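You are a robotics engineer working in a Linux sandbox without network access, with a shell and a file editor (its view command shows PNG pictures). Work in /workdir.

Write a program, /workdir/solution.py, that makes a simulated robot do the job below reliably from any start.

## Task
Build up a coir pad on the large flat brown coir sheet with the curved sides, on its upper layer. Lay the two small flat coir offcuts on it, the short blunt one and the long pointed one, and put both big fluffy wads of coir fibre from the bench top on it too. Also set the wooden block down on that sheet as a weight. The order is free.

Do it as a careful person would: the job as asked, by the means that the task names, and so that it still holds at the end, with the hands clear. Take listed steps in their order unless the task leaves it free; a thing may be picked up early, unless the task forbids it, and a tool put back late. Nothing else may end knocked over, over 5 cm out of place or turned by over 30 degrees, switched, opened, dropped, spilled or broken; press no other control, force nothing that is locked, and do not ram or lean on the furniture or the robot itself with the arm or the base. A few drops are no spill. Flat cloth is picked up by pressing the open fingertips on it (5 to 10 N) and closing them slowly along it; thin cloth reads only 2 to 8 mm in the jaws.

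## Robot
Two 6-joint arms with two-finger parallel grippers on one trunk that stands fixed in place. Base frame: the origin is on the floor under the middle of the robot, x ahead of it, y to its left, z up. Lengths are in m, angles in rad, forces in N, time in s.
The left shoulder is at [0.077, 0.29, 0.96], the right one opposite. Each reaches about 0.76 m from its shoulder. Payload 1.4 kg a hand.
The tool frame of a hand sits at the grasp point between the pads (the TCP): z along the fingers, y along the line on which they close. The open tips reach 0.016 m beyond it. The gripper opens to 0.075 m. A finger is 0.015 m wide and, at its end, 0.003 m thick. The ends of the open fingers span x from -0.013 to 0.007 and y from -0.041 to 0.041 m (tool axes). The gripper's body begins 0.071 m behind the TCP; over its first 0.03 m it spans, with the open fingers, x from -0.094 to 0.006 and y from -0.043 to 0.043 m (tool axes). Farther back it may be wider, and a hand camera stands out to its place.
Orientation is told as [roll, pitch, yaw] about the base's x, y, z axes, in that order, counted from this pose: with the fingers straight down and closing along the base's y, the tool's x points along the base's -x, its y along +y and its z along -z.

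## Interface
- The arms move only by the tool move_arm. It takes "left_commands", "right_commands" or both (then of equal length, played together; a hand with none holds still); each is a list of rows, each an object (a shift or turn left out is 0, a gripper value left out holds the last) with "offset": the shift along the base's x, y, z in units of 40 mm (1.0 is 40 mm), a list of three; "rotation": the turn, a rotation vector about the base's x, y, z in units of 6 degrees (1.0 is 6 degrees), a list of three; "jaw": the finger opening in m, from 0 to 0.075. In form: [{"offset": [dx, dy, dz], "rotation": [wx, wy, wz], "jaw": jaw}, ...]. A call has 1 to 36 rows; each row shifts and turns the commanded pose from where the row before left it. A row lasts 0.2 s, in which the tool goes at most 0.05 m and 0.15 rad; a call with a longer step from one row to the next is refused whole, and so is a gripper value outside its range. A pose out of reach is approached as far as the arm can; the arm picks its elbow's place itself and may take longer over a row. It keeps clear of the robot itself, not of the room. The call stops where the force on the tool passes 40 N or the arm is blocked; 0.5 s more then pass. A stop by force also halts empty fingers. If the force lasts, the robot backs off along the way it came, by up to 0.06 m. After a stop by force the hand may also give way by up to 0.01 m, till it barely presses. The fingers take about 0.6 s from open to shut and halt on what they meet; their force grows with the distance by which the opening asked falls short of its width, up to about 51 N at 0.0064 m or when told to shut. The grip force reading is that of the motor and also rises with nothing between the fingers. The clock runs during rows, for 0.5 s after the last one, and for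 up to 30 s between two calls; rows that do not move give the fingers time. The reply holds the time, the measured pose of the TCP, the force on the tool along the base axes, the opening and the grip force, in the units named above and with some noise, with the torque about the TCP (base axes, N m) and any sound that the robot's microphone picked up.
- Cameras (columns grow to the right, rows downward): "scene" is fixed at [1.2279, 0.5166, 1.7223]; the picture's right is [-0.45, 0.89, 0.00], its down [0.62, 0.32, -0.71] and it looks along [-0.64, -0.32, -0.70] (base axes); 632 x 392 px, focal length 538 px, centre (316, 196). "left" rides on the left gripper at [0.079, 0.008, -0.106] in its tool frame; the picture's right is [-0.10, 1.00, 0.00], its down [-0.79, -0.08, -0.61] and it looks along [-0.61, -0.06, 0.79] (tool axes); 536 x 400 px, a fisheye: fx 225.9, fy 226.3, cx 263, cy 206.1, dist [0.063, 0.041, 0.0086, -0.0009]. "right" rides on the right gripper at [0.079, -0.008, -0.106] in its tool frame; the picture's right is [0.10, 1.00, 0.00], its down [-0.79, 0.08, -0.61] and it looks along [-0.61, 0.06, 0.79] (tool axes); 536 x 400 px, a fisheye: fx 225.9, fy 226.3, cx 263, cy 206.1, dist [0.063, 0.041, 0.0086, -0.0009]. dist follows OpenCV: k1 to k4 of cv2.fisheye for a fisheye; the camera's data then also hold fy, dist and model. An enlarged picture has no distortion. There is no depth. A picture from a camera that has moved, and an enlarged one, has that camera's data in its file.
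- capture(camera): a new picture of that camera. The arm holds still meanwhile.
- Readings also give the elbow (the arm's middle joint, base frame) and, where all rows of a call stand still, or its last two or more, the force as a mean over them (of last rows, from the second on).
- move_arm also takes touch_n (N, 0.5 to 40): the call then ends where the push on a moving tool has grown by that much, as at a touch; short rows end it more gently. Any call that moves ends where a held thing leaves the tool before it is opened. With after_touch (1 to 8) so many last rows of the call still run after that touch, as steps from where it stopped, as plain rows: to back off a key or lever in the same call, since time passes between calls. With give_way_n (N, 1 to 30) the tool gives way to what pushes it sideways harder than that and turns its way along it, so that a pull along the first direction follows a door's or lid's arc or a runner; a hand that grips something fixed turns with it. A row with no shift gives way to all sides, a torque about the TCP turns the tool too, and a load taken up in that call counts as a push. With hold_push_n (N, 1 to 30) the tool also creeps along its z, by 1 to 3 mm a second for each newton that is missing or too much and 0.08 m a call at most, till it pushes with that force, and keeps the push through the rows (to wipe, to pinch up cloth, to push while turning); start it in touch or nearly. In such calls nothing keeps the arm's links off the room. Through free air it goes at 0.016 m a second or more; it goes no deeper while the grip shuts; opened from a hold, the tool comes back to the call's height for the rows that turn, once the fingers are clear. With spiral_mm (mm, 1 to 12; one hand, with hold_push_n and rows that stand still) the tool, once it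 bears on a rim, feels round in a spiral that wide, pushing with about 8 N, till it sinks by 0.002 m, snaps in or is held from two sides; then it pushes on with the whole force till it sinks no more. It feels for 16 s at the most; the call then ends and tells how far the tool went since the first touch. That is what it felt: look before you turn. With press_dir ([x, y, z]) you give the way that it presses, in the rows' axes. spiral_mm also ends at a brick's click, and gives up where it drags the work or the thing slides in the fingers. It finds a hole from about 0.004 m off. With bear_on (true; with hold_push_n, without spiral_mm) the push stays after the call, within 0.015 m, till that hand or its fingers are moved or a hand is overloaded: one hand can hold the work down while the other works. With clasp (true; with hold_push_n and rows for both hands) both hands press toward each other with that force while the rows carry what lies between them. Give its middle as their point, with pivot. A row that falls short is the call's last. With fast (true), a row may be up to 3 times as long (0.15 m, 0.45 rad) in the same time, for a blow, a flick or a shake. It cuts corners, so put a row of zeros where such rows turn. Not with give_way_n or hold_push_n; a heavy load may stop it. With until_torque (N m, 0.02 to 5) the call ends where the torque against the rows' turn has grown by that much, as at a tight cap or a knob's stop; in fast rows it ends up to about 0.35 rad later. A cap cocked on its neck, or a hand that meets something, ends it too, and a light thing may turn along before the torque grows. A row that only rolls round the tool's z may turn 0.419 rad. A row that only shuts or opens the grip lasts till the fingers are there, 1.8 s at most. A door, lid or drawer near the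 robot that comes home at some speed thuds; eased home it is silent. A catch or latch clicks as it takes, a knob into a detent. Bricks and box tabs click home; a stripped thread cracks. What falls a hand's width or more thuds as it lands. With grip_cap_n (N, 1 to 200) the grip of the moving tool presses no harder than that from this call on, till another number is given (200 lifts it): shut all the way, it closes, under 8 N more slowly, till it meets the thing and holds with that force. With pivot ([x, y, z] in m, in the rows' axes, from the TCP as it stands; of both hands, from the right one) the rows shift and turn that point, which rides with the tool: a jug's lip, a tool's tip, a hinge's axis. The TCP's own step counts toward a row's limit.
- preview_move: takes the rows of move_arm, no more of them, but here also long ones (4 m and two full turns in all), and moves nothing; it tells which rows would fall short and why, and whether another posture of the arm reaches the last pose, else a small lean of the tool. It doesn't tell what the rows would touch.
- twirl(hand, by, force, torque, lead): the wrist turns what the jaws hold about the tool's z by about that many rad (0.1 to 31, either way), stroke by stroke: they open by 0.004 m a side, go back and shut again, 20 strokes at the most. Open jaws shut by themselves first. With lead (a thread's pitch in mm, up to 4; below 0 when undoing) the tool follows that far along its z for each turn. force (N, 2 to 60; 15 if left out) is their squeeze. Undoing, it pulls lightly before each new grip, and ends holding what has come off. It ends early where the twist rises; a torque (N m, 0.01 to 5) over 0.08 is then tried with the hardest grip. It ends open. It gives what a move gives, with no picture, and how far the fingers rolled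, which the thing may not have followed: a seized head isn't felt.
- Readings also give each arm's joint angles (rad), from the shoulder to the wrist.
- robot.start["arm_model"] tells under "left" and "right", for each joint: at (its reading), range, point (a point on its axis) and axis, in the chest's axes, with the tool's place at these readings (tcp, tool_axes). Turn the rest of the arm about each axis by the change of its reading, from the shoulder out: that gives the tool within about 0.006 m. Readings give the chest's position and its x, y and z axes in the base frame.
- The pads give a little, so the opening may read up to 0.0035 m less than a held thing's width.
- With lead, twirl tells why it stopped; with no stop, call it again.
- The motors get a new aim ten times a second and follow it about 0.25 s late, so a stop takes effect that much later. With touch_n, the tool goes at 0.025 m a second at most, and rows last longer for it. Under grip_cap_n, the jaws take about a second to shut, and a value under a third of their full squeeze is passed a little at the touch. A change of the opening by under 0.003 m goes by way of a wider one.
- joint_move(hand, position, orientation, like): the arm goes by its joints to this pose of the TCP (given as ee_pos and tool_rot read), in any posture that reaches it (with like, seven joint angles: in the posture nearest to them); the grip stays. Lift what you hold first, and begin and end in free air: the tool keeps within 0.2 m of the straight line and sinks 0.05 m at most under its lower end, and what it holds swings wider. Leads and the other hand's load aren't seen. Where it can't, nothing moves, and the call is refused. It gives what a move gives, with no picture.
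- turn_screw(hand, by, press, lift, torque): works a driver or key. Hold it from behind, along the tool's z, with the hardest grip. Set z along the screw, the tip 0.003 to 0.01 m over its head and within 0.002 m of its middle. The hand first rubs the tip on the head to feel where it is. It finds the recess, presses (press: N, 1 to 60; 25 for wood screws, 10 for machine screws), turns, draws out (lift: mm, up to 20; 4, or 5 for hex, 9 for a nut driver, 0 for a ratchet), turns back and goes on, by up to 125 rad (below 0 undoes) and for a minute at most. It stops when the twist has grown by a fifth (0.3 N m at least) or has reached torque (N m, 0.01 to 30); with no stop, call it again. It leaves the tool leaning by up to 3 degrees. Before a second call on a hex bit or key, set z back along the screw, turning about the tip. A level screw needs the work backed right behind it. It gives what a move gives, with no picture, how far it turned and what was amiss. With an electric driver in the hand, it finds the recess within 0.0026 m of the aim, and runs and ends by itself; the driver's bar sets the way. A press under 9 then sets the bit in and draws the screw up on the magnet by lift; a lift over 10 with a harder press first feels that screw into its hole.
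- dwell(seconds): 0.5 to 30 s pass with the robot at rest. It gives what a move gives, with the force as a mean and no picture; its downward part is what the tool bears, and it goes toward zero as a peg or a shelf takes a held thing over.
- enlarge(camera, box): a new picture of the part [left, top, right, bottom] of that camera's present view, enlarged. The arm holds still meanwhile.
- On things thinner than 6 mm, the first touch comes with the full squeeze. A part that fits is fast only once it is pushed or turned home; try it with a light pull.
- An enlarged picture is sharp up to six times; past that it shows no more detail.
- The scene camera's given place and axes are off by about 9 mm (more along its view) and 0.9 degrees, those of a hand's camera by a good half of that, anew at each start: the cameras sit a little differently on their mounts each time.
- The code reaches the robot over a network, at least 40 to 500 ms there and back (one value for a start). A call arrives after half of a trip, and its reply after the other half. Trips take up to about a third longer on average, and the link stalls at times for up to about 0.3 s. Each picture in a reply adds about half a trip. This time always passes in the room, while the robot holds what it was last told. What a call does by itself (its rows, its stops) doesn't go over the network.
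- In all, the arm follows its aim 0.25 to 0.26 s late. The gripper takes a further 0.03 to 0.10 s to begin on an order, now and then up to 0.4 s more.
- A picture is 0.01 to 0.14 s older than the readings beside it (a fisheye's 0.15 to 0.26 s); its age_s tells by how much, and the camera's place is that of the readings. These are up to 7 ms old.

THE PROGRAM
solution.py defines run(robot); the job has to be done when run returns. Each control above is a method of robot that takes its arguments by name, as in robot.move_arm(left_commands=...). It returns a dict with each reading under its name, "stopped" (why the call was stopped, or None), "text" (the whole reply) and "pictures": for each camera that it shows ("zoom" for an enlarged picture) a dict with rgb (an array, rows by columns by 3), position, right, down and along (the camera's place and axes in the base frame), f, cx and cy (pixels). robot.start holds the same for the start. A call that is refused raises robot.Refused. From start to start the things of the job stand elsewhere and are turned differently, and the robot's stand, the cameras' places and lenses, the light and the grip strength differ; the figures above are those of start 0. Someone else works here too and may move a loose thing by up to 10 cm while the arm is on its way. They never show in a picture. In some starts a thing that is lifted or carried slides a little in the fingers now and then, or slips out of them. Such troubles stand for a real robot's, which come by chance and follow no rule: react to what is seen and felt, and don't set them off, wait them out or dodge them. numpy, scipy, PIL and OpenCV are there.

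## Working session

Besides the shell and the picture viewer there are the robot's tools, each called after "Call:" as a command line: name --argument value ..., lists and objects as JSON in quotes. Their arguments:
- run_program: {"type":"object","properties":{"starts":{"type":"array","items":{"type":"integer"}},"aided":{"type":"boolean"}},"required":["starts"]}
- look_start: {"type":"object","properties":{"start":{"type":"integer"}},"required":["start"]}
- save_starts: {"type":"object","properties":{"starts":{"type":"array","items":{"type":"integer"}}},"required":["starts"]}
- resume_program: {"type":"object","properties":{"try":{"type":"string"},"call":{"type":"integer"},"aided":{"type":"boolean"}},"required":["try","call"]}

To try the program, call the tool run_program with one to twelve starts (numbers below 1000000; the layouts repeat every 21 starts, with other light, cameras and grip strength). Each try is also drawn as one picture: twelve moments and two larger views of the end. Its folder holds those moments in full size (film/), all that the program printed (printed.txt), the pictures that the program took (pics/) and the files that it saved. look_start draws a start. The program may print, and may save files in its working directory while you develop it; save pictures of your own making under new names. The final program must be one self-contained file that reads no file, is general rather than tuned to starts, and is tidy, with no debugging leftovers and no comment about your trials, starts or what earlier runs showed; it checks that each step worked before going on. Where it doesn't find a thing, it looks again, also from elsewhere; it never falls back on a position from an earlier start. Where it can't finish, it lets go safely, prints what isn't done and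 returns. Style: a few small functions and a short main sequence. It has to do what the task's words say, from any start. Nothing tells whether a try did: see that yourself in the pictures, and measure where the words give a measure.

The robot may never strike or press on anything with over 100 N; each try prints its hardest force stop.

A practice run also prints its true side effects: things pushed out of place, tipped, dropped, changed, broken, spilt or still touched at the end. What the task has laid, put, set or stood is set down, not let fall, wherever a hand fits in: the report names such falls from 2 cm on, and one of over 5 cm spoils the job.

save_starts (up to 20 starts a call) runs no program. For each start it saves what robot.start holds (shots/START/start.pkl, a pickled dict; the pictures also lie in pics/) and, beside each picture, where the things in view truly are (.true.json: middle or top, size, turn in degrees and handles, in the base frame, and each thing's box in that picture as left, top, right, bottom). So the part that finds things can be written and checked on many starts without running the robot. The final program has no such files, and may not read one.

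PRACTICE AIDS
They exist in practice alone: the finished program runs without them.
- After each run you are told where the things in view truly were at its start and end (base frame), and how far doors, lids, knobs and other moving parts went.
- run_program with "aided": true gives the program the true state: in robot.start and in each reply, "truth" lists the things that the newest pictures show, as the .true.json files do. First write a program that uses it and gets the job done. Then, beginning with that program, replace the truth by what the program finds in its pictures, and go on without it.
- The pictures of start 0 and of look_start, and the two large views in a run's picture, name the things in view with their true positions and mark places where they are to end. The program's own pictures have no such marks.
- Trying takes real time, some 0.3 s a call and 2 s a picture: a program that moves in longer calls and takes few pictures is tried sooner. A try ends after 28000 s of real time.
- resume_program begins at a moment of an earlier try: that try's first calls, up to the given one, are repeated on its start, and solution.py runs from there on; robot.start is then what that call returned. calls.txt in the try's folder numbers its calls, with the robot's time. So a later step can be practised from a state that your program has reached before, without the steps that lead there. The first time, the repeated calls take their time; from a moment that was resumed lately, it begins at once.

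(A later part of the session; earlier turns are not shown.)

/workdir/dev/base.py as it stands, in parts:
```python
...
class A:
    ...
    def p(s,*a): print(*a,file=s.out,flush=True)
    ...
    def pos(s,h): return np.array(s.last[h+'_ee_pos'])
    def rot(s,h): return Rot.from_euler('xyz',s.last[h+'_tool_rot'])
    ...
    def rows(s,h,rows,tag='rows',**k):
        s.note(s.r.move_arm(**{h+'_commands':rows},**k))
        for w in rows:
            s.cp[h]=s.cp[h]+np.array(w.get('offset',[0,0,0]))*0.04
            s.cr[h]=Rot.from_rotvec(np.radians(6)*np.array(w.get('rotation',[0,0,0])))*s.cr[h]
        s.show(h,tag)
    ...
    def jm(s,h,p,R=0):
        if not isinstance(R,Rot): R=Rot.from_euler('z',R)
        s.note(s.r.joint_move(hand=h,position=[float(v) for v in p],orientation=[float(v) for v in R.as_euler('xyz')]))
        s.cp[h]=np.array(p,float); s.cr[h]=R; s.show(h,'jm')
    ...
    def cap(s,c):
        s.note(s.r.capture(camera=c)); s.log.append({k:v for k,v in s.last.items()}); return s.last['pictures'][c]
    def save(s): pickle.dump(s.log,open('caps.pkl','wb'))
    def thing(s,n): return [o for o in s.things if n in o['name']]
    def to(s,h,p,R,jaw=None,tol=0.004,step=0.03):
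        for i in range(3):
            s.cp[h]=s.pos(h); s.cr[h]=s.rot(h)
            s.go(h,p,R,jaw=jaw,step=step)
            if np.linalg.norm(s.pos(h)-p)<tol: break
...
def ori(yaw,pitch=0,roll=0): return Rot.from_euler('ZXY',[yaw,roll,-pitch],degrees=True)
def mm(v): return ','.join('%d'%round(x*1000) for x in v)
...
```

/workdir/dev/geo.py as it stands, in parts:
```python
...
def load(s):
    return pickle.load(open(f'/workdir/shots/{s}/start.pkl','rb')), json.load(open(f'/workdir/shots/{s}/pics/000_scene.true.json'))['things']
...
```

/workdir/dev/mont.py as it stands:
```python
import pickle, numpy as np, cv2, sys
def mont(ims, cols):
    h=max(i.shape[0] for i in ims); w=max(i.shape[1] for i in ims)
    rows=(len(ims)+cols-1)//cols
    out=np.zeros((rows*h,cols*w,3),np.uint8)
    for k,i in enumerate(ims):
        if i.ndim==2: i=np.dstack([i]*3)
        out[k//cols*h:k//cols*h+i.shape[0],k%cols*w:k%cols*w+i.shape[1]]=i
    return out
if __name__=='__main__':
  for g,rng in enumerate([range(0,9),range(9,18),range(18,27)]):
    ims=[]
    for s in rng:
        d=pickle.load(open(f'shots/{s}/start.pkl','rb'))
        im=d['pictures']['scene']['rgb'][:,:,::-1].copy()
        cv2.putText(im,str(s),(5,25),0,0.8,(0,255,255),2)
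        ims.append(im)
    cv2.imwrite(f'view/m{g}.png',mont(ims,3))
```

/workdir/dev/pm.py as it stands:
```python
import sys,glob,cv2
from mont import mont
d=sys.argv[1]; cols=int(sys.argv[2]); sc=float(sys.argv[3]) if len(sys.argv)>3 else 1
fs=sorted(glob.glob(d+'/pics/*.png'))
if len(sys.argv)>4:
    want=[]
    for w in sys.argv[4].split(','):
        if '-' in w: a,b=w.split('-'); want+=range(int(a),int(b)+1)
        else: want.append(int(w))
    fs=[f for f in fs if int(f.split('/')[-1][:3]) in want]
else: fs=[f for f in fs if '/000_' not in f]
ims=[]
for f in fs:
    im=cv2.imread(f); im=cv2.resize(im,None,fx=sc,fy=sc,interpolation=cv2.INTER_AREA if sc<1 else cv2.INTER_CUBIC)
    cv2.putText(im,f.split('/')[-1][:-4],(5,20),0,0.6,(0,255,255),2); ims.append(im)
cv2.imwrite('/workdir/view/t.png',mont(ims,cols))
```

View /workdir/view/t.png

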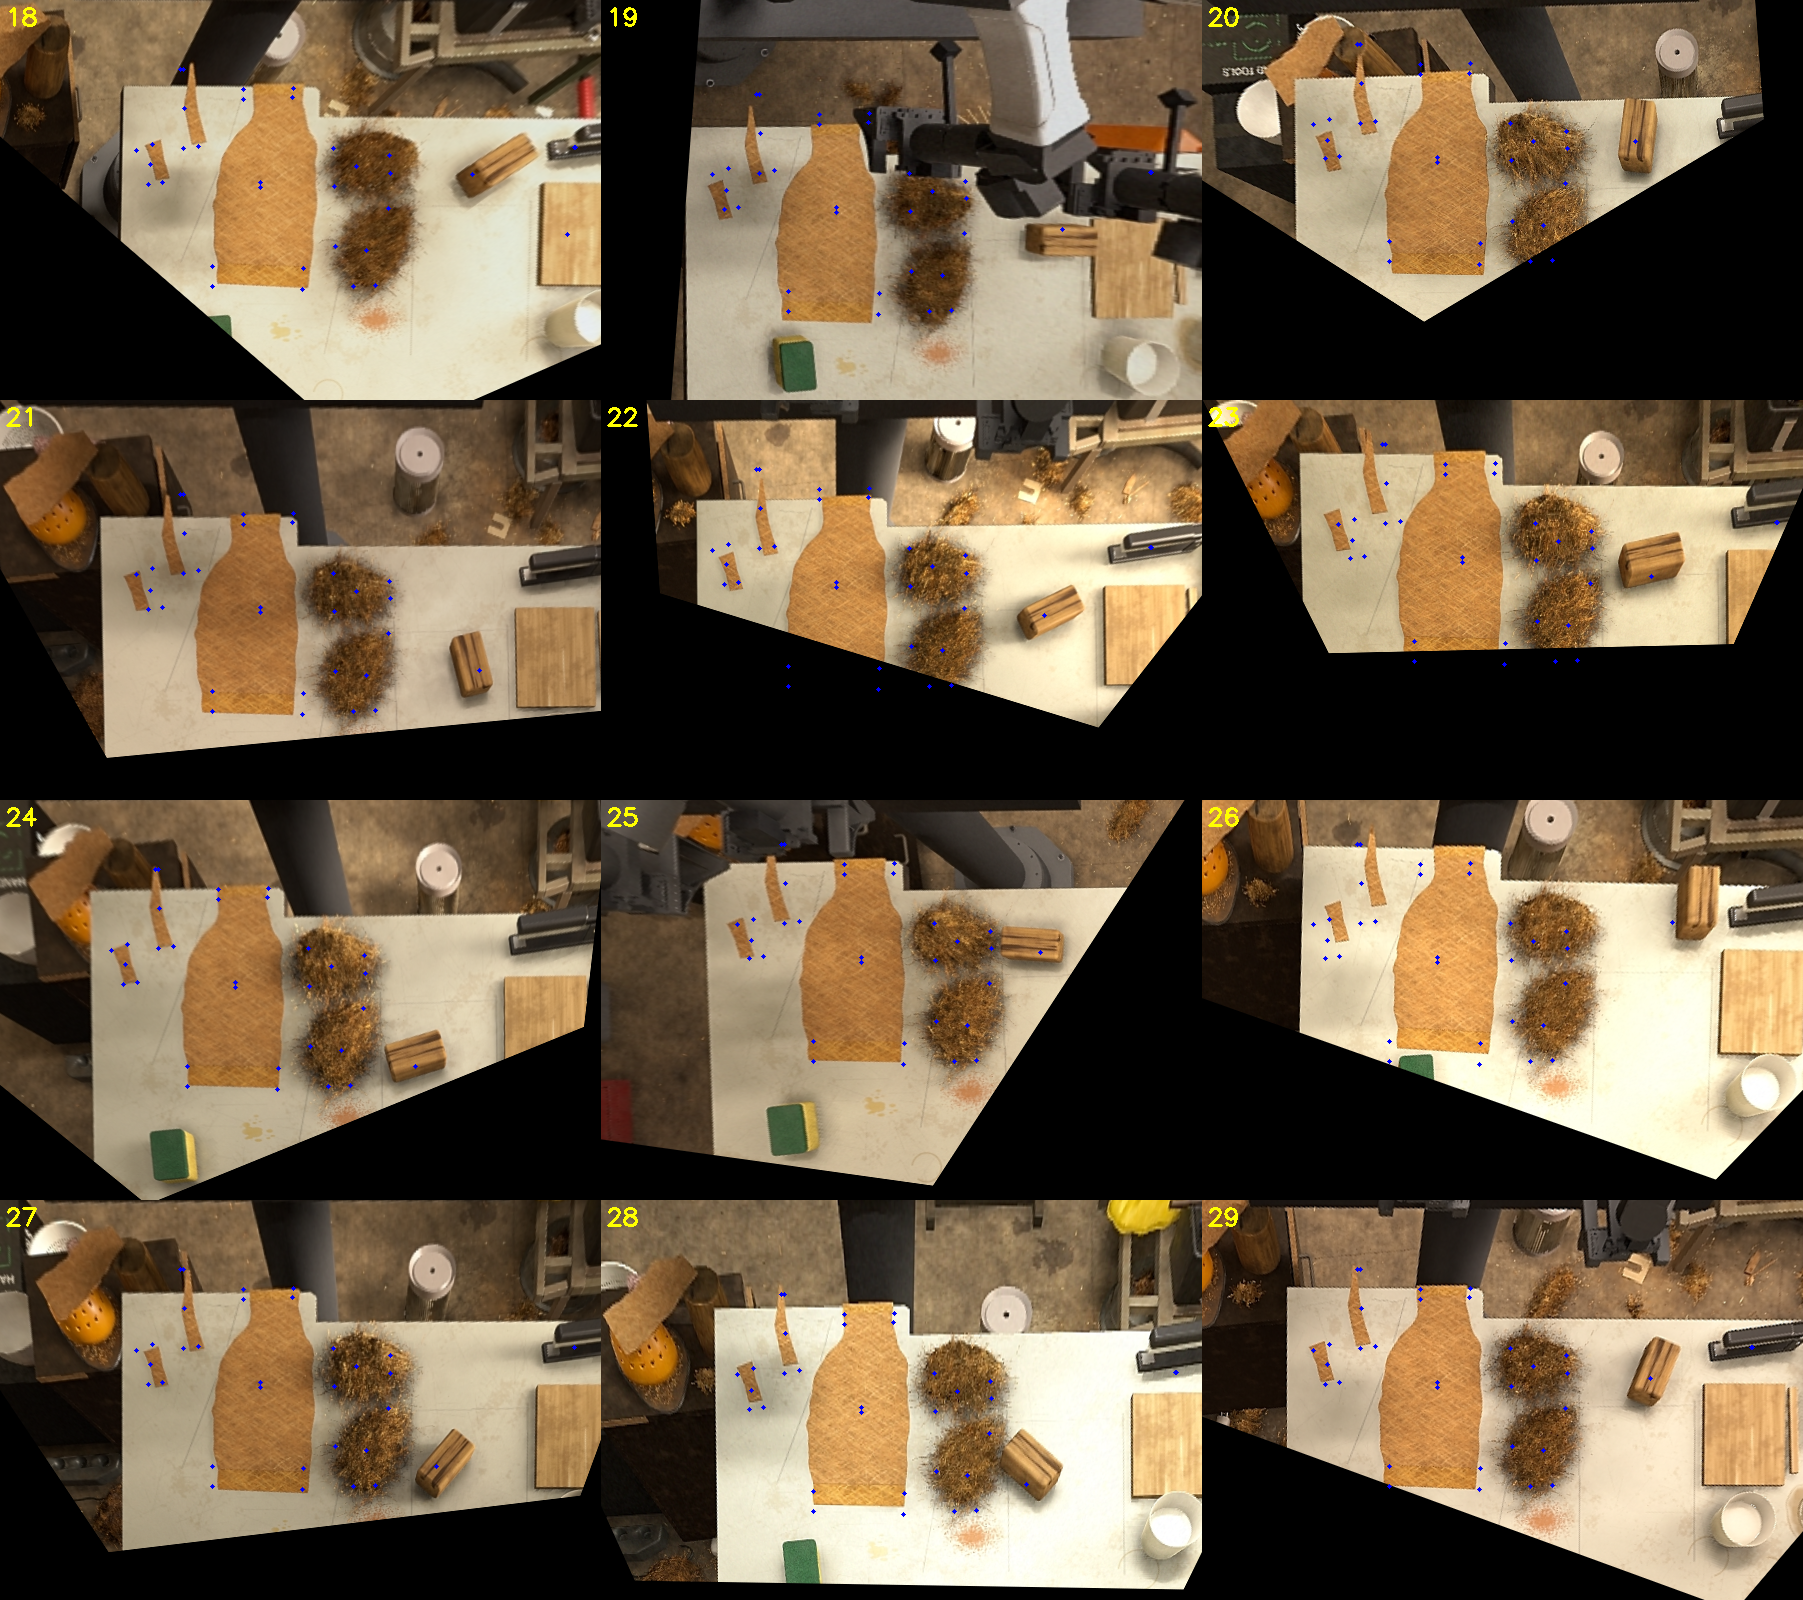

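```bash
cd /workdir; for d in runs/*; do echo $d $(ls $d/pics/*.png 2>/dev/null | wc -l); done; cd dev; python pm.py ../runs/006_start11 4 0.8
```

```text
runs/003_start17 3
runs/004_start0 4
runs/005_start0 12
runs/006_start0 22
runs/006_start11 22
runs/006_start2 22
runs/007_start0 12
runs/008_start0 15
runs/009_start6 3
runs/010_start18 3
runs/011_start14 3
runs/011_start2 3
runs/012_start10 3
runs/012_start11 3
runs/012_start15 3
runs/013_start31 3
runs/013_start36 3
runs/013_start52 3
```

View /workdir/view/t.png

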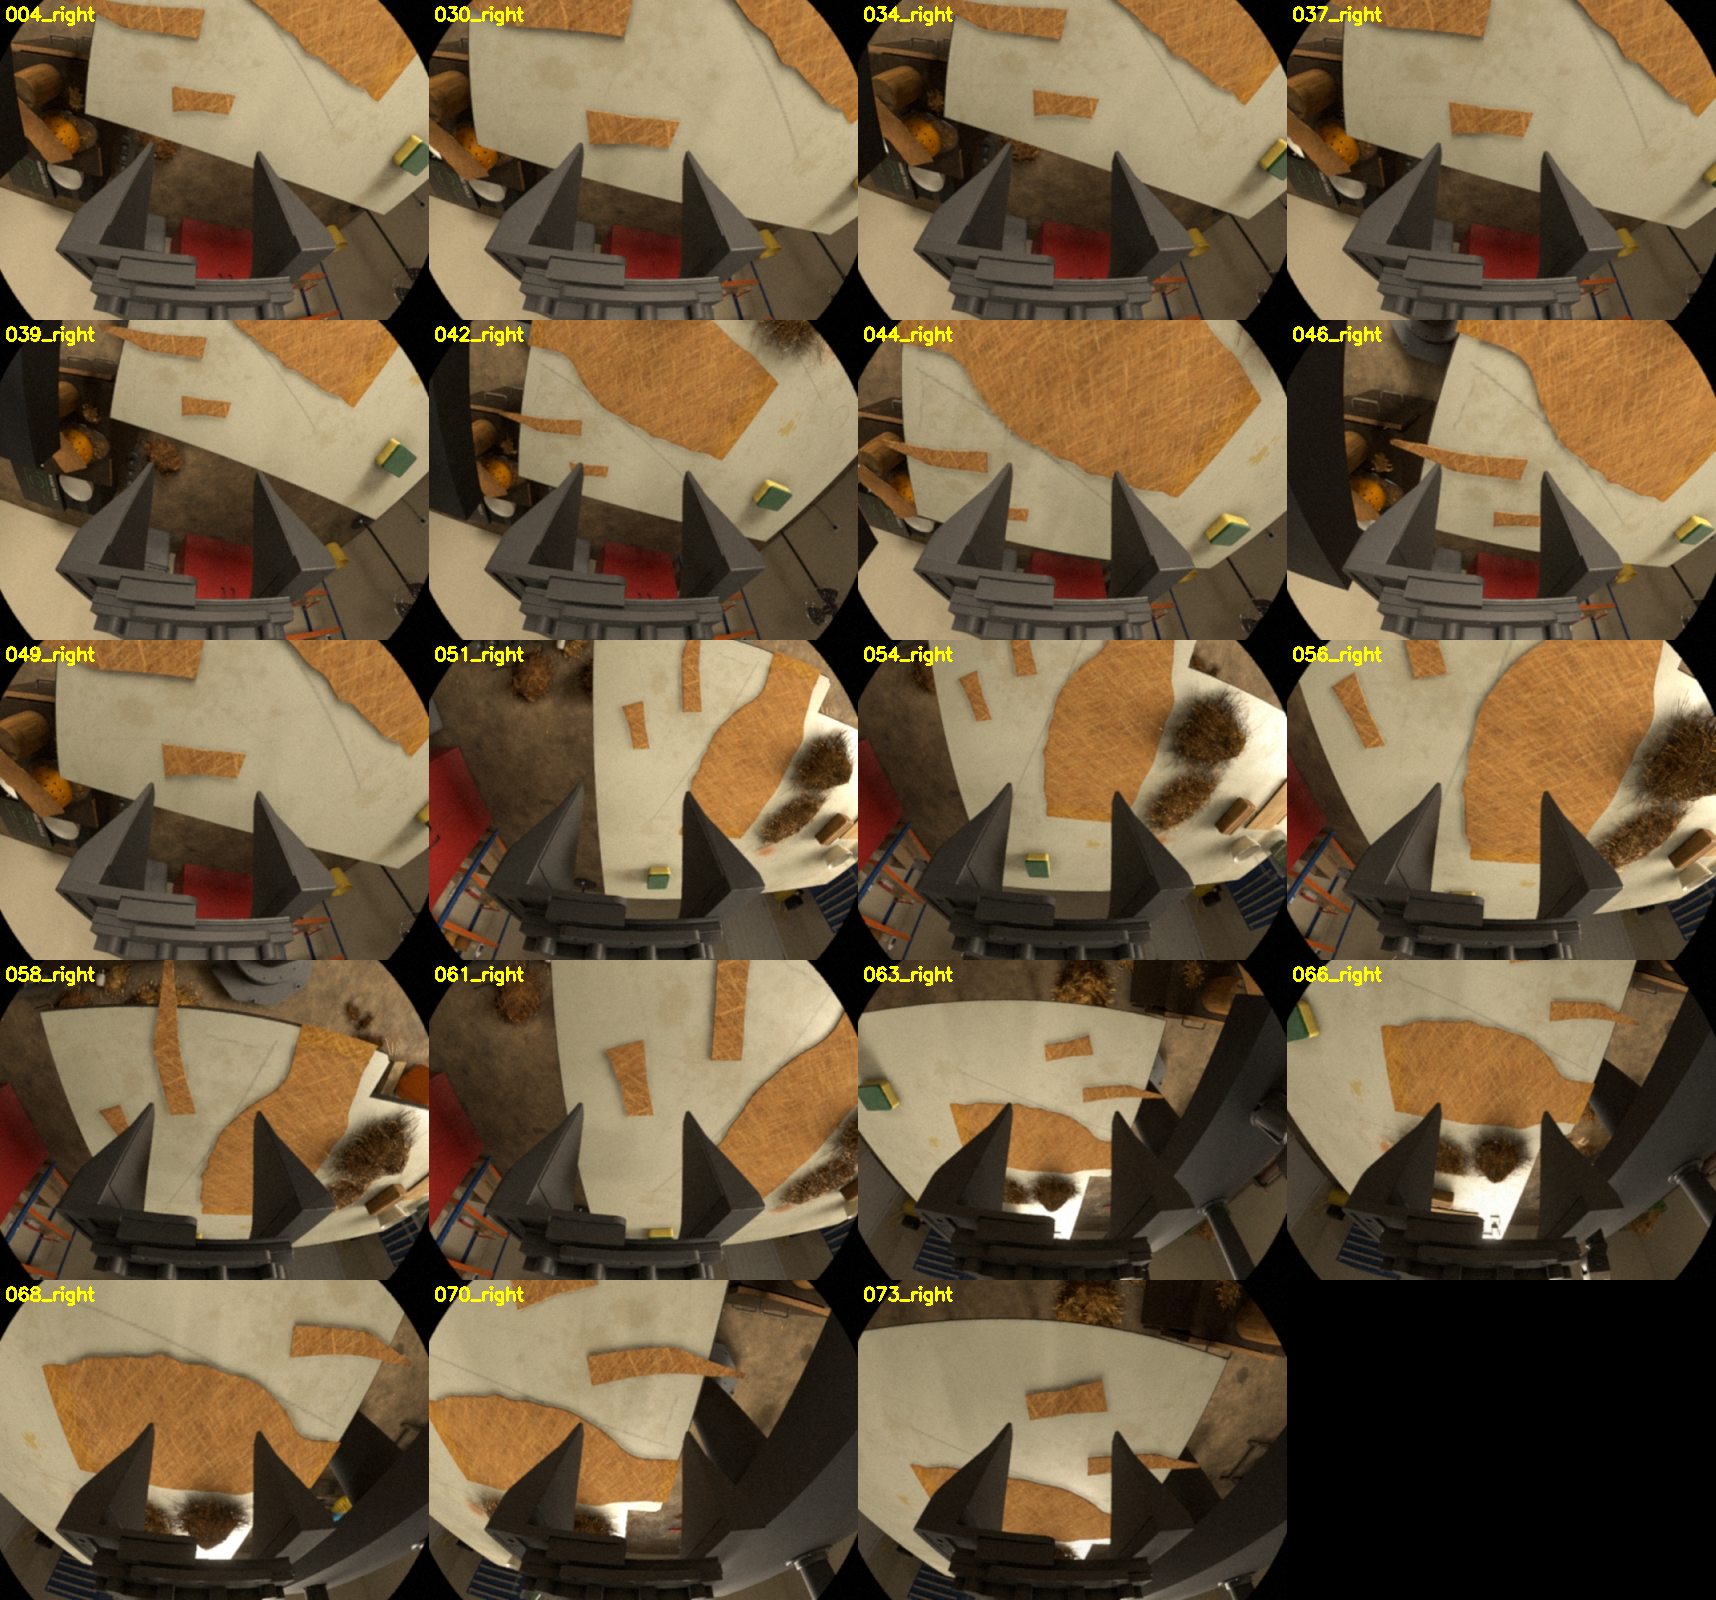

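```bash
cd /workdir; cat dev/base.py > solution.py; cat >> solution.py <<'EOF'
def axis_of(o):
    q=np.array(o['own_corners'])[:,:2]; d=(q[2]+q[3]-q[0]-q[1])/2
    return np.degrees(np.arctan2(d[1],d[0])), (q[2]+q[3])/2, d/np.linalg.norm(d)
def pinch(a,name,tq,push,dest):
    h='right'; o=a.thing(name)[0]; ang,far,u=axis_of(o)
    g=np.r_[far-u*(0.038 if 'narrow' in name else 0.05),0.75]
    R=ori(ang-90,0,6)
    a.to(h,g+[0,0,0.08],R,jaw=0.05); a.cap(h)
    a.to(h,g+[0,0,0.03],R)
    a.rows(h,[{}]*12,'press',hold_push_n=push,press_dir=[0,0,-1])
    w=list(R.apply([-0.35/6,0,0]))
    a.rows(h,[{'rotation':w}]*36,'level',hold_push_n=push,press_dir=[0,0,-1],until_torque=tq)
    a.p(a.last['text'][:400])
    roll=a.rot(h).as_euler('ZXY',degrees=True)[1]
    a.rows(h,[{'jaw':float(j)} for j in np.linspace(0.05,0,13)[1:]],'close',hold_push_n=push,press_dir=[0,0,-1])
    a.rows(h,[{'jaw':0}]*2,'shut')
    gap=a.last[h+'_finger_gap']
    a.to(h,g+[0,0,0.05],ori(ang-90),tol=0.01)
    o2=a.thing(name)[0]
    print(name[:4],'roll %.1f'%roll,gap,mm(np.array(o2['centre'])-o['centre']),file=open('res.txt','a'))
    a.cap(h)
    if gap<0.001:
        a.rows(h,[{'jaw':0.075}]*2); return
    P=np.array(a.thing('ply')[0]['centre'])
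    d=P+dest
    R=ori(-60,0,0)
    a.to(h,d+[0,0,0.05],R); a.to(h,d+[0,0,0.02],R)
    a.rows(h,[{'jaw':float(j)} for j in np.linspace(0.0,0.075,7)[1:]],'open')
    a.to(h,d+[0,0,0.09],R,tol=1); a.cap(h)
    o2=a.thing(name)[0]
    print('  ->',mm(np.array(o2['centre'])-P),o2['top_z'],o2['lies_open'],file=open('res.txt','a'))
def run(robot):
    a=A(robot)
    a.jm('left',[0.3,0.35,0.97])
    pinch(a,'pointed',0.15,7,[-0.02,-0.04,0])
    pinch(a,'narrow',0.15,7,[-0.09,0.02,0])
    a.save()
EOF
```

```text
(no output)
```

Call:
run_program --starts '[0,2,11]' --aided true

```text
start 0: the program ran to its end; ended at 51 s after 23 calls; force stops 0; side effects: none; picture: runs/014_start0/film.png
truly, at the start (base frame, m): narrow coir offcut middle [0.48, -0.25, 0.751], its own corners [[0.438, -0.246, 0.751], [0.45, -0.277, 0.751], [0.518, -0.253, 0.751], [0.514, -0.226, 0.751]], 100% lying open; pale coir ply middle [0.515, -0.029, 0.752], its own corners [[0.346, 0.035, 0.752], [0.349, -0.064, 0.752], [0.682, -0.126, 0.752], [0.687, 0.057, 0.752]], 100% lying open; pointed coir offcut middle [0.367, -0.182, 0.751], its own corners [[0.289, -0.184, 0.751], [0.289, -0.19, 0.751], [0.447, -0.183, 0.751], [0.442, -0.154, 0.751]], 100% lying open; coir wad middle [0.483, 0.163, 0.77]; coir wad middle [0.651, 0.182, 0.763]; wooden pressing block middle [0.641, 0.409, 0.77], turned -167.0 degrees; long coir sheet middle [0.525, -0.029, 0.751], its own corners [[0.326, 0.036, 0.751], [0.328, -0.064, 0.751], [0.722, -0.126, 0.751], [0.729, 0.054, 0.751]], 100% lying open
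truly, at the end (base frame, m): narrow coir offcut middle [0.466, -0.245, 0.751], its own corners [[0.424, -0.239, 0.751], [0.435, -0.271, 0.751], [0.504, -0.249, 0.751], [0.5, -0.222, 0.751]], 100% lying open; pale coir ply middle [0.515, -0.029, 0.752], its own corners [[0.346, 0.035, 0.752], [0.349, -0.064, 0.752], [0.682, -0.126, 0.752], [0.687, 0.057, 0.752]], 100% lying open; pointed coir offcut middle [0.383, -0.174, 0.751], its own corners [[0.307, -0.158, 0.751], [0.305, -0.164, 0.751], [0.461, -0.193, 0.751], [0.462, -0.163, 0.751]], 100% lying open; coir wad middle [0.483, 0.163, 0.77]; coir wad middle [0.651, 0.182, 0.763]; wooden pressing block middle [0.641, 0.409, 0.77], turned -167.0 degrees; long coir sheet middle [0.525, -0.029, 0.751], its own corners [[0.326, 0.036, 0.751], [0.328, -0.064, 0.751], [0.722, -0.126, 0.751], [0.729, 0.054, 0.751]], 100% lying open; stapler arm middle [0.445, 0.598, 0.788], turned to -0.0 degrees (shut 0.0, open 5.0); black stapler middle [0.445, 0.6, 0.77], turned -82.0 degrees; plywood glue board middle [0.62, 0.585, 0.754], turned -90.0 degrees
truly, parts that move: stapler arm turns from 0 (shut) to 5 (open) degrees: -0 at the start, -0 to -0 on the way, -0 at the end

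start 2: the program ran to its end; ended at 61 s after 30 calls; force stops 0; side effects: none; picture: runs/014_start2/film.png
truly, at the start (base frame, m): narrow coir offcut middle [0.38, -0.25, 0.751], its own corners [[0.338, -0.245, 0.751], [0.35, -0.277, 0.751], [0.418, -0.253, 0.751], [0.414, -0.226, 0.751]], 100% lying open; pale coir ply middle [0.415, -0.029, 0.752], its own corners [[0.246, 0.035, 0.752], [0.249, -0.064, 0.752], [0.582, -0.126, 0.752], [0.587, 0.057, 0.752]], 100% lying open; pointed coir offcut middle [0.267, -0.182, 0.751], its own corners [[0.189, -0.184, 0.751], [0.189, -0.19, 0.751], [0.347, -0.183, 0.751], [0.342, -0.154, 0.751]], 100% lying open; coir wad middle [0.383, 0.163, 0.77]; coir wad middle [0.551, 0.182, 0.763]; wooden pressing block middle [0.453, 0.349, 0.77], turned 103.0 degrees; long coir sheet middle [0.425, -0.029, 0.751], its own corners [[0.226, 0.036, 0.751], [0.228, -0.064, 0.751], [0.622, -0.126, 0.751], [0.629, 0.054, 0.751]], 100% lying open
truly, at the end (base frame, m): narrow coir offcut middle [0.381, -0.251, 0.751], its own corners [[0.339, -0.248, 0.751], [0.352, -0.279, 0.751], [0.42, -0.253, 0.751], [0.414, -0.226, 0.751]], 100% lying open; pale coir ply middle [0.415, -0.029, 0.752], its own corners [[0.246, 0.035, 0.752], [0.248, -0.064, 0.752], [0.581, -0.127, 0.752], [0.587, 0.057, 0.752]], 100% lying open; pointed coir offcut middle [0.343, -0.111, 0.76], its own corners [[0.271, -0.131, 0.754], [0.271, -0.136, 0.751], [0.406, -0.078, 0.753], [0.389, -0.063, 0.773]], 100% lying open; coir wad middle [0.383, 0.163, 0.77]; coir wad middle [0.551, 0.182, 0.763]; wooden pressing block middle [0.453, 0.349, 0.77], turned 103.0 degrees; long coir sheet middle [0.425, -0.029, 0.751], its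 own corners [[0.226, 0.036, 0.751], [0.227, -0.064, 0.751], [0.621, -0.127, 0.751], [0.629, 0.054, 0.751]], 100% lying open; stapler arm middle [0.345, 0.598, 0.788], turned to -0.0 degrees (shut 0.0, open 5.0); black stapler middle [0.345, 0.6, 0.77], turned -82.0 degrees; plywood glue board middle [0.52, 0.585, 0.754], turned -90.0 degrees; sponge middle [0.809, -0.145, 0.766]; wooden stirring stick middle [0.51, 0.685, 0.753], turned 2.0 degrees
truly, parts that move: stapler arm turns from 0 (shut) to 5 (open) degrees: -0 at the start, -0 to -0 on the way, -0 at the end

start 11: the program ran to its end; ended at 47 s after 24 calls; force stops 0; side effects: none; picture: runs/014_start11/film.png
truly, at the start (base frame, m): narrow coir offcut middle [0.38, -0.3, 0.751], its own corners [[0.338, -0.296, 0.751], [0.35, -0.327, 0.751], [0.418, -0.303, 0.751], [0.414, -0.276, 0.751]], 100% lying open; pale coir ply middle [0.415, -0.079, 0.752], its own corners [[0.246, -0.015, 0.752], [0.249, -0.114, 0.752], [0.582, -0.176, 0.752], [0.587, 0.007, 0.752]], 100% lying open; pointed coir offcut middle [0.267, -0.232, 0.751], its own corners [[0.189, -0.234, 0.751], [0.189, -0.24, 0.751], [0.347, -0.233, 0.751], [0.342, -0.204, 0.751]], 100% lying open; coir wad middle [0.383, 0.113, 0.77]; coir wad middle [0.551, 0.132, 0.763]; wooden pressing block middle [0.563, 0.332, 0.77], turned -6.0 degrees; long coir sheet middle [0.425, -0.079, 0.751], its own corners [[0.226, -0.014, 0.751], [0.228, -0.114, 0.751], [0.622, -0.176, 0.751], [0.629, 0.004, 0.751]], 100% lying open; stapler arm middle [0.345, 0.548, 0.788], turned to -0.0 degrees (shut 0.0, open 5.0); black stapler middle [0.345, 0.55, 0.77], turned -82.0 degrees; plywood glue board middle [0.52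, 0.535, 0.754], turned -90.0 degrees
truly, at the end (base frame, m): narrow coir offcut middle [0.377, -0.288, 0.751], its own corners [[0.342, -0.312, 0.751], [0.372, -0.328, 0.751], [0.407, -0.265, 0.751], [0.386, -0.248, 0.751]], 100% lying open; pale coir ply middle [0.415, -0.079, 0.752], its own corners [[0.246, -0.015, 0.752], [0.249, -0.114, 0.752], [0.582, -0.176, 0.752], [0.587, 0.007, 0.752]], 100% lying open; pointed coir offcut middle [0.286, -0.257, 0.751], its own corners [[0.235, -0.315, 0.751], [0.238, -0.319, 0.751], [0.341, -0.199, 0.751], [0.316, -0.182, 0.751]], 100% lying open; coir wad middle [0.383, 0.113, 0.77]; coir wad middle [0.551, 0.132, 0.763]; wooden pressing block middle [0.563, 0.332, 0.77], turned -6.0 degrees; long coir sheet middle [0.425, -0.079, 0.751], its own corners [[0.226, -0.014, 0.751], [0.228, -0.114, 0.751], [0.622, -0.176, 0.751], [0.629, 0.004, 0.751]], 100% lying open; stapler arm middle [0.345, 0.548, 0.788], turned to -0.0 degrees (shut 0.0, open 5.0); black stapler middle [0.345, 0.55, 0.77], turned -82.0 degrees; plywood glue board middle [0.52, 0.535, 0.754], turned -90.0 degrees; wooden stirring stick middle [0.51, 0.635, 0.753], turned 2.0 degrees
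truly, parts that move: stapler arm turns from 0 (shut) to 5 (open) degrees: -0 at the start, -0 to -0 on the way, -0 at the end
```

```bash
cd /workdir; for d in runs/014*; do echo $d; cat $d/res.txt; grep -E "^(press|level|close)" $d/log.txt | cut -c1-220; done
```

```text
runs/014_start0
poin roll -4.4 0.0 16,8,0
narr roll -4.0 0.0 -14,5,0
press t 8.6 [ 0.396  -0.1734  0.7674] e [  1.1   1.  -12.6] [ 0.1 -0.1 -0.1] F [-2.6, -0.9, 9.1] M [-0.16, 0.14, -0.01] g 0.05 0.2 
level t 15.9 [ 0.3994 -0.1718  0.7667] e [  4.5   2.6 -13.3] [ 1.6 -2.  -0.4] F [1.3, 0.8, 0.2] M [0.01, 0.01, 0.03] g 0.05 0.1 stopped in row 33 (right hand): the torque grew by the amount asked; t
close t 24.1 [ 0.4012 -0.1678  0.7667] e [  6.3   6.6 -13.3] [ 2.9 -2.4 -0.3] F [1.4, -0.9, 0.3] M [0.04, 0.02, -0.06] g 0.0199 0.0 stopped in row 8 (right hand): the held thing left the tool; the comma
press t 34.5 [ 0.4818 -0.2504  0.7686] e [  2.1   0.2 -11.4] [ 0.4 -0.1  0.1] F [-2.6, -0.4, 8.7] M [-0.11, 0.19, -0.05] g 0.05 0.3 
level t 42.5 [ 0.485 -0.248  0.768] e [  5.3   2.6 -12. ] [ 2.8 -1.9 -0.1] F [1.8, -0.3, 0.1] M [0.05, 0.05, 0.0] g 0.05 0.1 stopped in row 36 (right hand): the torque grew by the amount asked; t
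close t 46.1 [ 0.4916 -0.2465  0.7658] e [ 11.9   4.1 -14.2] [ 3.3 -3.5  0. ] F [0.4, 0.0, 8.6] M [-0.08, -0.07, -0.03] g 0.0 39.9 
runs/014_start11
poin roll -3.1 0.0 19,-25,0
narr roll -2.9 0.0 -3,12,0
press t 8.5 [ 0.2964 -0.2247  0.7687] e [  1.5  -0.3 -11.3] [ 0.3 -0.4 -0.2] F [-2.9, -0.5, 11.0] M [-0.17, 0.21, -0.05] g 0.05 0.0 
level t 15.2 [ 0.2993 -0.2233  0.7672] e [  4.4   1.1 -12.8] [ 1.  -3.4 -0.3] F [1.2, 1.0, 0.4] M [0.0, 0.03, -0.02] g 0.05 0.2 stopped in row 31 (right hand): the torque grew by the amount asked; t
close t 18.8 [ 0.3042 -0.2204  0.7656] e [  9.3   4.  -14.4] [ 2.  -4.5 -0.3] F [-1.1, -1.2, 12.2] M [-0.15, -0.05, 0.0] g 0.0 43.4 
press t 29.7 [ 0.3798 -0.3009  0.7688] e [  0.1  -0.3 -11.2] [0.3 0.1 0.1] F [-2.6, -0.4, 10.1] M [-0.12, 0.2, 0.02] g 0.05 0.0 
level t 36.3 [ 0.3816 -0.2997  0.7678] e [  1.9   0.9 -12.2] [ 2.5 -3.1  0.1] F [0.3, 0.6, 0.4] M [0.02, 0.04, 0.02] g 0.05 0.0 stopped in row 29 (right hand): the torque grew by the amount asked; t
close t 42.1 [ 0.387  -0.2983  0.7661] e [  7.3   2.3 -13.9] [ 3.1 -4.1 -0. ] F [-2.8, -0.2, 10.1] M [-0.09, -0.05, -0.01] g 0.0 44.1 
runs/014_start2
poin roll -3.4 0.0026 -6,9,12
  -> -72,-82,8 0.781 1.0
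narr roll -1.9 0.0 1,-1,0
press t 10.1 [ 0.2962 -0.175   0.7707] e [ 1.3 -0.6 -9.3] [-0.2 -0.1 -0.1] F [-2.4, -1.8, 9.9] M [-0.12, 0.17, -0.02] g 0.05 0.1 
level t 17.2 [ 0.2991 -0.174   0.7694] e [  4.2   0.4 -10.6] [ 0.8 -3.2 -0.1] F [0.2, -0.1, 0.9] M [-0.01, -0.01, 0.0] g 0.05 0.1 stopped in row 31 (right hand): the torque grew by the amount asked; t
close t 26.5 [ 0.3074 -0.1698  0.7683] e [ 12.5   4.6 -11.7] [ 1.9 -4.7 -0.1] F [-2.5, -1.0, 10.2] M [-0.15, -0.16, -0.02] g 0.0026 15.4 
press t 46.1 [ 0.3819 -0.251   0.7709] e [ 2.3 -0.6 -9.1] [ 0.4 -0.7  0.1] F [-2.7, -0.6, 9.4] M [-0.16, 0.22, -0.02] g 0.0496 0.1 
level t 52.8 [ 0.3842 -0.2493  0.7699] e [  4.6   1.1 -10.1] [ 3.  -4.  -0.1] F [0.0, -0.3, 0.7] M [0.03, 0.06, 0.03] g 0.0496 0.1 stopped in row 29 (right hand): the torque grew by the amount asked; t
close t 56.1 [ 0.3867 -0.2487  0.7699] e [  7.1   1.7 -10.1] [ 3.6 -4.4 -0.1] F [-1.6, 1.0, 1.2] M [-0.05, 0.08, -0.02] g 0.0241 0.6 stopped in row 7 (right hand): the held thing left the tool; the comma
```

```bash
cd /workdir; cat dev/base.py > solution.py; cat >> solution.py <<'EOF'
def axis_of(o):
    q=np.array(o['own_corners'])[:,:2]; d=(q[2]+q[3]-q[0]-q[1])/2
    return np.degrees(np.arctan2(d[1],d[0])), (q[2]+q[3])/2, d/np.linalg.norm(d)
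def sweep(a,name,push,gap,D):
    h='right'; o=a.thing(name)[0]; ang,far,u=axis_of(o)
    g=np.r_[far-u*(0.038 if 'narrow' in name else 0.05),0.75]
    R=ori(ang-90,0,6)
    a.to(h,g+[0,0,0.06],R,jaw=gap)
    a.to(h,g+[0,0,0.03],R)
    a.rows(h,[{}]*12,'press',hold_push_n=push,press_dir=[0,0,-1])
    L=[]
    for sg in (1,-1):
      for i in range(14):
        w=list(R.apply([-sg*0.4/6,0,0]))
        a.rows(h,[{'rotation':w}]*3,'level',hold_push_n=push,press_dir=[0,0,-1])
        L.append([a.rot(h).as_euler('ZXY',degrees=True)[1],np.dot(R.apply([1,0,0]),a.last[h+'_moment']),a.last[h+'_wrist_force'][2],a.pos(h)[2],(a.pos(h)-g)[:2]@u])
    D.append(L)
    a.to(h,g+[0,0,0.06],R)
def run(robot):
    a=A(robot); D=[]
    a.jm('left',[0.3,0.35,0.97])
    sweep(a,'pointed',7,0.05,D)
    sweep(a,'narrow',7,0.05,D)
    np.save('D.npy',D)
EOF
python -c "import matplotlib; print(matplotlib.__version__)"
```

```text
Traceback (most recent call last):
  File "<string>", line 1, in <module>
    import matplotlib; print(matplotlib.__version__)
    ^^^^^^^^^^^^^^^^^
ModuleNotFoundError: No module named 'matplotlib'
```

Call:
run_program --starts '[0,2,11]' --aided true

```text
start 0: the program ran to its end; ended at 87 s after 69 calls; force stops 0; side effects: none; picture: runs/015_start0/film.png
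truly, at the start (base frame, m): narrow coir offcut middle [0.48, -0.25, 0.751], its own corners [[0.438, -0.246, 0.751], [0.45, -0.277, 0.751], [0.518, -0.253, 0.751], [0.514, -0.226, 0.751]], 100% lying open; pale coir ply middle [0.515, -0.029, 0.752], its own corners [[0.346, 0.035, 0.752], [0.349, -0.064, 0.752], [0.682, -0.126, 0.752], [0.687, 0.057, 0.752]], 100% lying open; pointed coir offcut middle [0.367, -0.182, 0.751], its own corners [[0.289, -0.184, 0.751], [0.289, -0.19, 0.751], [0.447, -0.183, 0.751], [0.442, -0.154, 0.751]], 100% lying open; coir wad middle [0.483, 0.163, 0.77]; coir wad middle [0.651, 0.182, 0.763]; wooden pressing block middle [0.641, 0.409, 0.77], turned -167.0 degrees; long coir sheet middle [0.525, -0.029, 0.751], its own corners [[0.326, 0.036, 0.751], [0.328, -0.064, 0.751], [0.722, -0.126, 0.751], [0.729, 0.054, 0.751]], 100% lying open
truly, at the end (base frame, m): narrow coir offcut middle [0.476, -0.252, 0.751], its own corners [[0.434, -0.247, 0.751], [0.446, -0.278, 0.751], [0.515, -0.255, 0.751], [0.51, -0.228, 0.751]], 100% lying open; pale coir ply middle [0.515, -0.029, 0.752], its own corners [[0.346, 0.035, 0.752], [0.349, -0.064, 0.752], [0.682, -0.126, 0.752], [0.687, 0.057, 0.752]], 100% lying open; pointed coir offcut middle [0.367, -0.185, 0.751], its own corners [[0.289, -0.187, 0.751], [0.288, -0.192, 0.751], [0.447, -0.185, 0.751], [0.442, -0.156, 0.751]], 100% lying open; coir wad middle [0.483, 0.163, 0.77]; coir wad middle [0.651, 0.182, 0.763]; wooden pressing block middle [0.641, 0.409, 0.77], turned -167.0 degrees; long coir sheet middle [0.525, -0.029, 0.751], its own corners [[0.326, 0.036, 0.751], [0.328, -0.064, 0.751], [0.722, -0.126, 0.751], [0.729, 0.054, 0.751]], 100% lying open; stapler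 arm middle [0.445, 0.598, 0.788], turned to -0.0 degrees (shut 0.0, open 5.0); black stapler middle [0.445, 0.6, 0.77], turned -82.0 degrees; plywood glue board middle [0.62, 0.585, 0.754], turned -90.0 degrees
truly, parts that move: stapler arm turns from 0 (shut) to 5 (open) degrees: -0 at the start, -0 to -0 on the way, -0 at the end

start 2: the program ran to its end; ended at 95 s after 68 calls; force stops 0; side effects: none; picture: runs/015_start2/film.png
truly, at the start (base frame, m): narrow coir offcut middle [0.38, -0.25, 0.751], its own corners [[0.338, -0.245, 0.751], [0.35, -0.277, 0.751], [0.418, -0.253, 0.751], [0.414, -0.226, 0.751]], 100% lying open; pale coir ply middle [0.415, -0.029, 0.752], its own corners [[0.246, 0.035, 0.752], [0.249, -0.064, 0.752], [0.582, -0.126, 0.752], [0.587, 0.057, 0.752]], 100% lying open; pointed coir offcut middle [0.267, -0.182, 0.751], its own corners [[0.189, -0.184, 0.751], [0.189, -0.19, 0.751], [0.347, -0.183, 0.751], [0.342, -0.154, 0.751]], 100% lying open; coir wad middle [0.383, 0.163, 0.77]; coir wad middle [0.551, 0.182, 0.763]; wooden pressing block middle [0.453, 0.349, 0.77], turned 103.0 degrees; long coir sheet middle [0.425, -0.029, 0.751], its own corners [[0.226, 0.036, 0.751], [0.228, -0.064, 0.751], [0.622, -0.126, 0.751], [0.629, 0.054, 0.751]], 100% lying open
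truly, at the end (base frame, m): narrow coir offcut middle [0.38, -0.251, 0.751], its own corners [[0.338, -0.246, 0.751], [0.349, -0.277, 0.751], [0.418, -0.254, 0.751], [0.413, -0.227, 0.751]], 100% lying open; pale coir ply middle [0.415, -0.029, 0.752], its own corners [[0.246, 0.035, 0.752], [0.249, -0.064, 0.752], [0.582, -0.126, 0.752], [0.587, 0.057, 0.752]], 100% lying open; pointed coir offcut middle [0.267, -0.183, 0.751], its own corners [[0.189, -0.185, 0.751], [0.189, -0.19, 0.751], [0.347, -0.184, 0.751], [0.342, -0.154, 0.751]], 100% lying open; coir wad middle [0.383, 0.163, 0.77]; coir wad middle [0.551, 0.182, 0.763]; wooden pressing block middle [0.453, 0.349, 0.77], turned 103.0 degrees; long coir sheet middle [0.425, -0.029, 0.751], its own corners [[0.226, 0.036, 0.751], [0.228, -0.064, 0.751], [0.622, -0.126, 0.751], [0.629, 0.054, 0.751]], 100% lying open; stapler arm middle [0.345, 0.598, 0.788], turned to -0.0 degrees (shut 0.0, open 5.0); black stapler middle [0.345, 0.6, 0.77], turned -82.0 degrees; plywood glue board middle [0.52, 0.585, 0.754], turned -90.0 degrees; sponge middle [0.809, -0.145, 0.766]; wooden stirring stick middle [0.51, 0.685, 0.753], turned 2.0 degrees
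truly, parts that move: stapler arm turns from 0 (shut) to 5 (open) degrees: -0 at the start, -0 to -0 on the way, -0 at the end

start 11: the program ran to its end; ended at 86 s after 69 calls; force stops 0; side effects: none; picture: runs/015_start11/film.png
truly, at the start (base frame, m): narrow coir offcut middle [0.38, -0.3, 0.751], its own corners [[0.338, -0.296, 0.751], [0.35, -0.327, 0.751], [0.418, -0.303, 0.751], [0.414, -0.276, 0.751]], 100% lying open; pale coir ply middle [0.415, -0.079, 0.752], its own corners [[0.246, -0.015, 0.752], [0.249, -0.114, 0.752], [0.582, -0.176, 0.752], [0.587, 0.007, 0.752]], 100% lying open; pointed coir offcut middle [0.267, -0.232, 0.751], its own corners [[0.189, -0.234, 0.751], [0.189, -0.24, 0.751], [0.347, -0.233, 0.751], [0.342, -0.204, 0.751]], 100% lying open; coir wad middle [0.383, 0.113, 0.77]; coir wad middle [0.551, 0.132, 0.763]; wooden pressing block middle [0.563, 0.332, 0.77], turned -6.0 degrees; long coir sheet middle [0.425, -0.079, 0.751], its own corners [[0.226, -0.014, 0.751], [0.228, -0.114, 0.751], [0.622, -0.176, 0.751], [0.629, 0.004, 0.751]], 100% lying open; stapler arm middle [0.345, 0.548, 0.788], turned to -0.0 degrees (shut 0.0, open 5.0); black stapler middle [0.345, 0.55, 0.77], turned -82.0 degrees; plywood glue board middle [0.52, 0.535, 0.754], turned -90.0 degrees
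truly, at the end (base frame, m): narrow coir offcut middle [0.38, -0.299, 0.751], its own corners [[0.338, -0.294, 0.751], [0.349, -0.326, 0.751], [0.418, -0.302, 0.751], [0.414, -0.275, 0.751]], 100% lying open; pale coir ply middle [0.415, -0.079, 0.752], its own corners [[0.246, -0.015, 0.752], [0.249, -0.114, 0.752], [0.582, -0.176, 0.752], [0.587, 0.007, 0.752]], 100% lying open; pointed coir offcut middle [0.267, -0.232, 0.751], its own corners [[0.189, -0.235, 0.751], [0.188, -0.24, 0.751], [0.346, -0.233, 0.751], [0.341, -0.203, 0.751]], 100% lying open; coir wad middle [0.383, 0.113, 0.77]; coir wad middle [0.551, 0.132, 0.763]; wooden pressing block middle [0.563, 0.332, 0.77], turned -6.0 degrees; long coir sheet middle [0.425, -0.079, 0.751], its own corners [[0.226, -0.014, 0.751], [0.228, -0.114, 0.751], [0.622, -0.176, 0.751], [0.629, 0.004, 0.751]], 100% lying open; stapler arm middle [0.345, 0.548, 0.788], turned to -0.0 degrees (shut 0.0, open 5.0); black stapler middle [0.345, 0.55, 0.77], turned -82.0 degrees; plywood glue board middle [0.52, 0.535, 0.754], turned -90.0 degrees; wooden stirring stick middle [0.51, 0.635, 0.753], turned 2.0 degrees
truly, parts that move: stapler arm turns from 0 (shut) to 5 (open) degrees: -0 at the start, -0 to -0 on the way, -0 at the end
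```

```bash
cd /workdir; cat > dev/plot.py <<'EOF'
import numpy as np,cv2
from mont import mont
def plot(curves,title='',W=420,H=260,xr=None,yr=None):
    im=np.full((H,W,3),255,np.uint8); A=np.vstack(curves)
    x0,x1=xr or (A[:,0].min(),A[:,0].max()); y0,y1=yr or (A[:,1].min(),A[:,1].max())
    f=lambda c:np.c_[20+(c[:,0]-x0)/(x1-x0+1e-9)*(W-30),H-20-(c[:,1]-y0)/(y1-y0+1e-9)*(H-40)].astype(np.int32)
    for x in np.arange(np.ceil(x0),x1) if x1-x0<30 else []: cv2.polylines(im,[f(np.array([[x,y0],[x,y1]]))],False,(150,150,150) if x==0 else (230,230,230))
    if y0<0<y1: cv2.polylines(im,[f(np.array([[x0,0],[x1,0]]))],False,(150,150,150))
    for c,col in zip(curves,[(255,0,0),(0,0,255),(0,150,0),(0,150,200),(150,0,150)]*9):
        q=f(np.asarray(c)); cv2.polylines(im,[q],False,col)
        for p in q: cv2.circle(im,tuple(int(v) for v in p),2,col,-1)
    cv2.putText(im,'%s x %.3g..%.3g y %.4g..%.4g'%(title,x0,x1,y0,y1),(3,12),0,0.4,(0,0,0)); return im
EOF
cd dev; python -c "
from plot import *
import glob
ims=[]
for d in sorted(glob.glob('../runs/015*')):
    D=np.load(d+'/D.npy')
    for L in D:
        for k,n in ((1,'M'),(2,'F'),(3,'z'),(4,'u')): ims.append(plot([L[:14][:,[0,k]],L[13:][:,[0,k]]],d[-3:]+n))
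cv2.imwrite('../view/t.png',mont(ims,4))"
```

```text
(no output)
```

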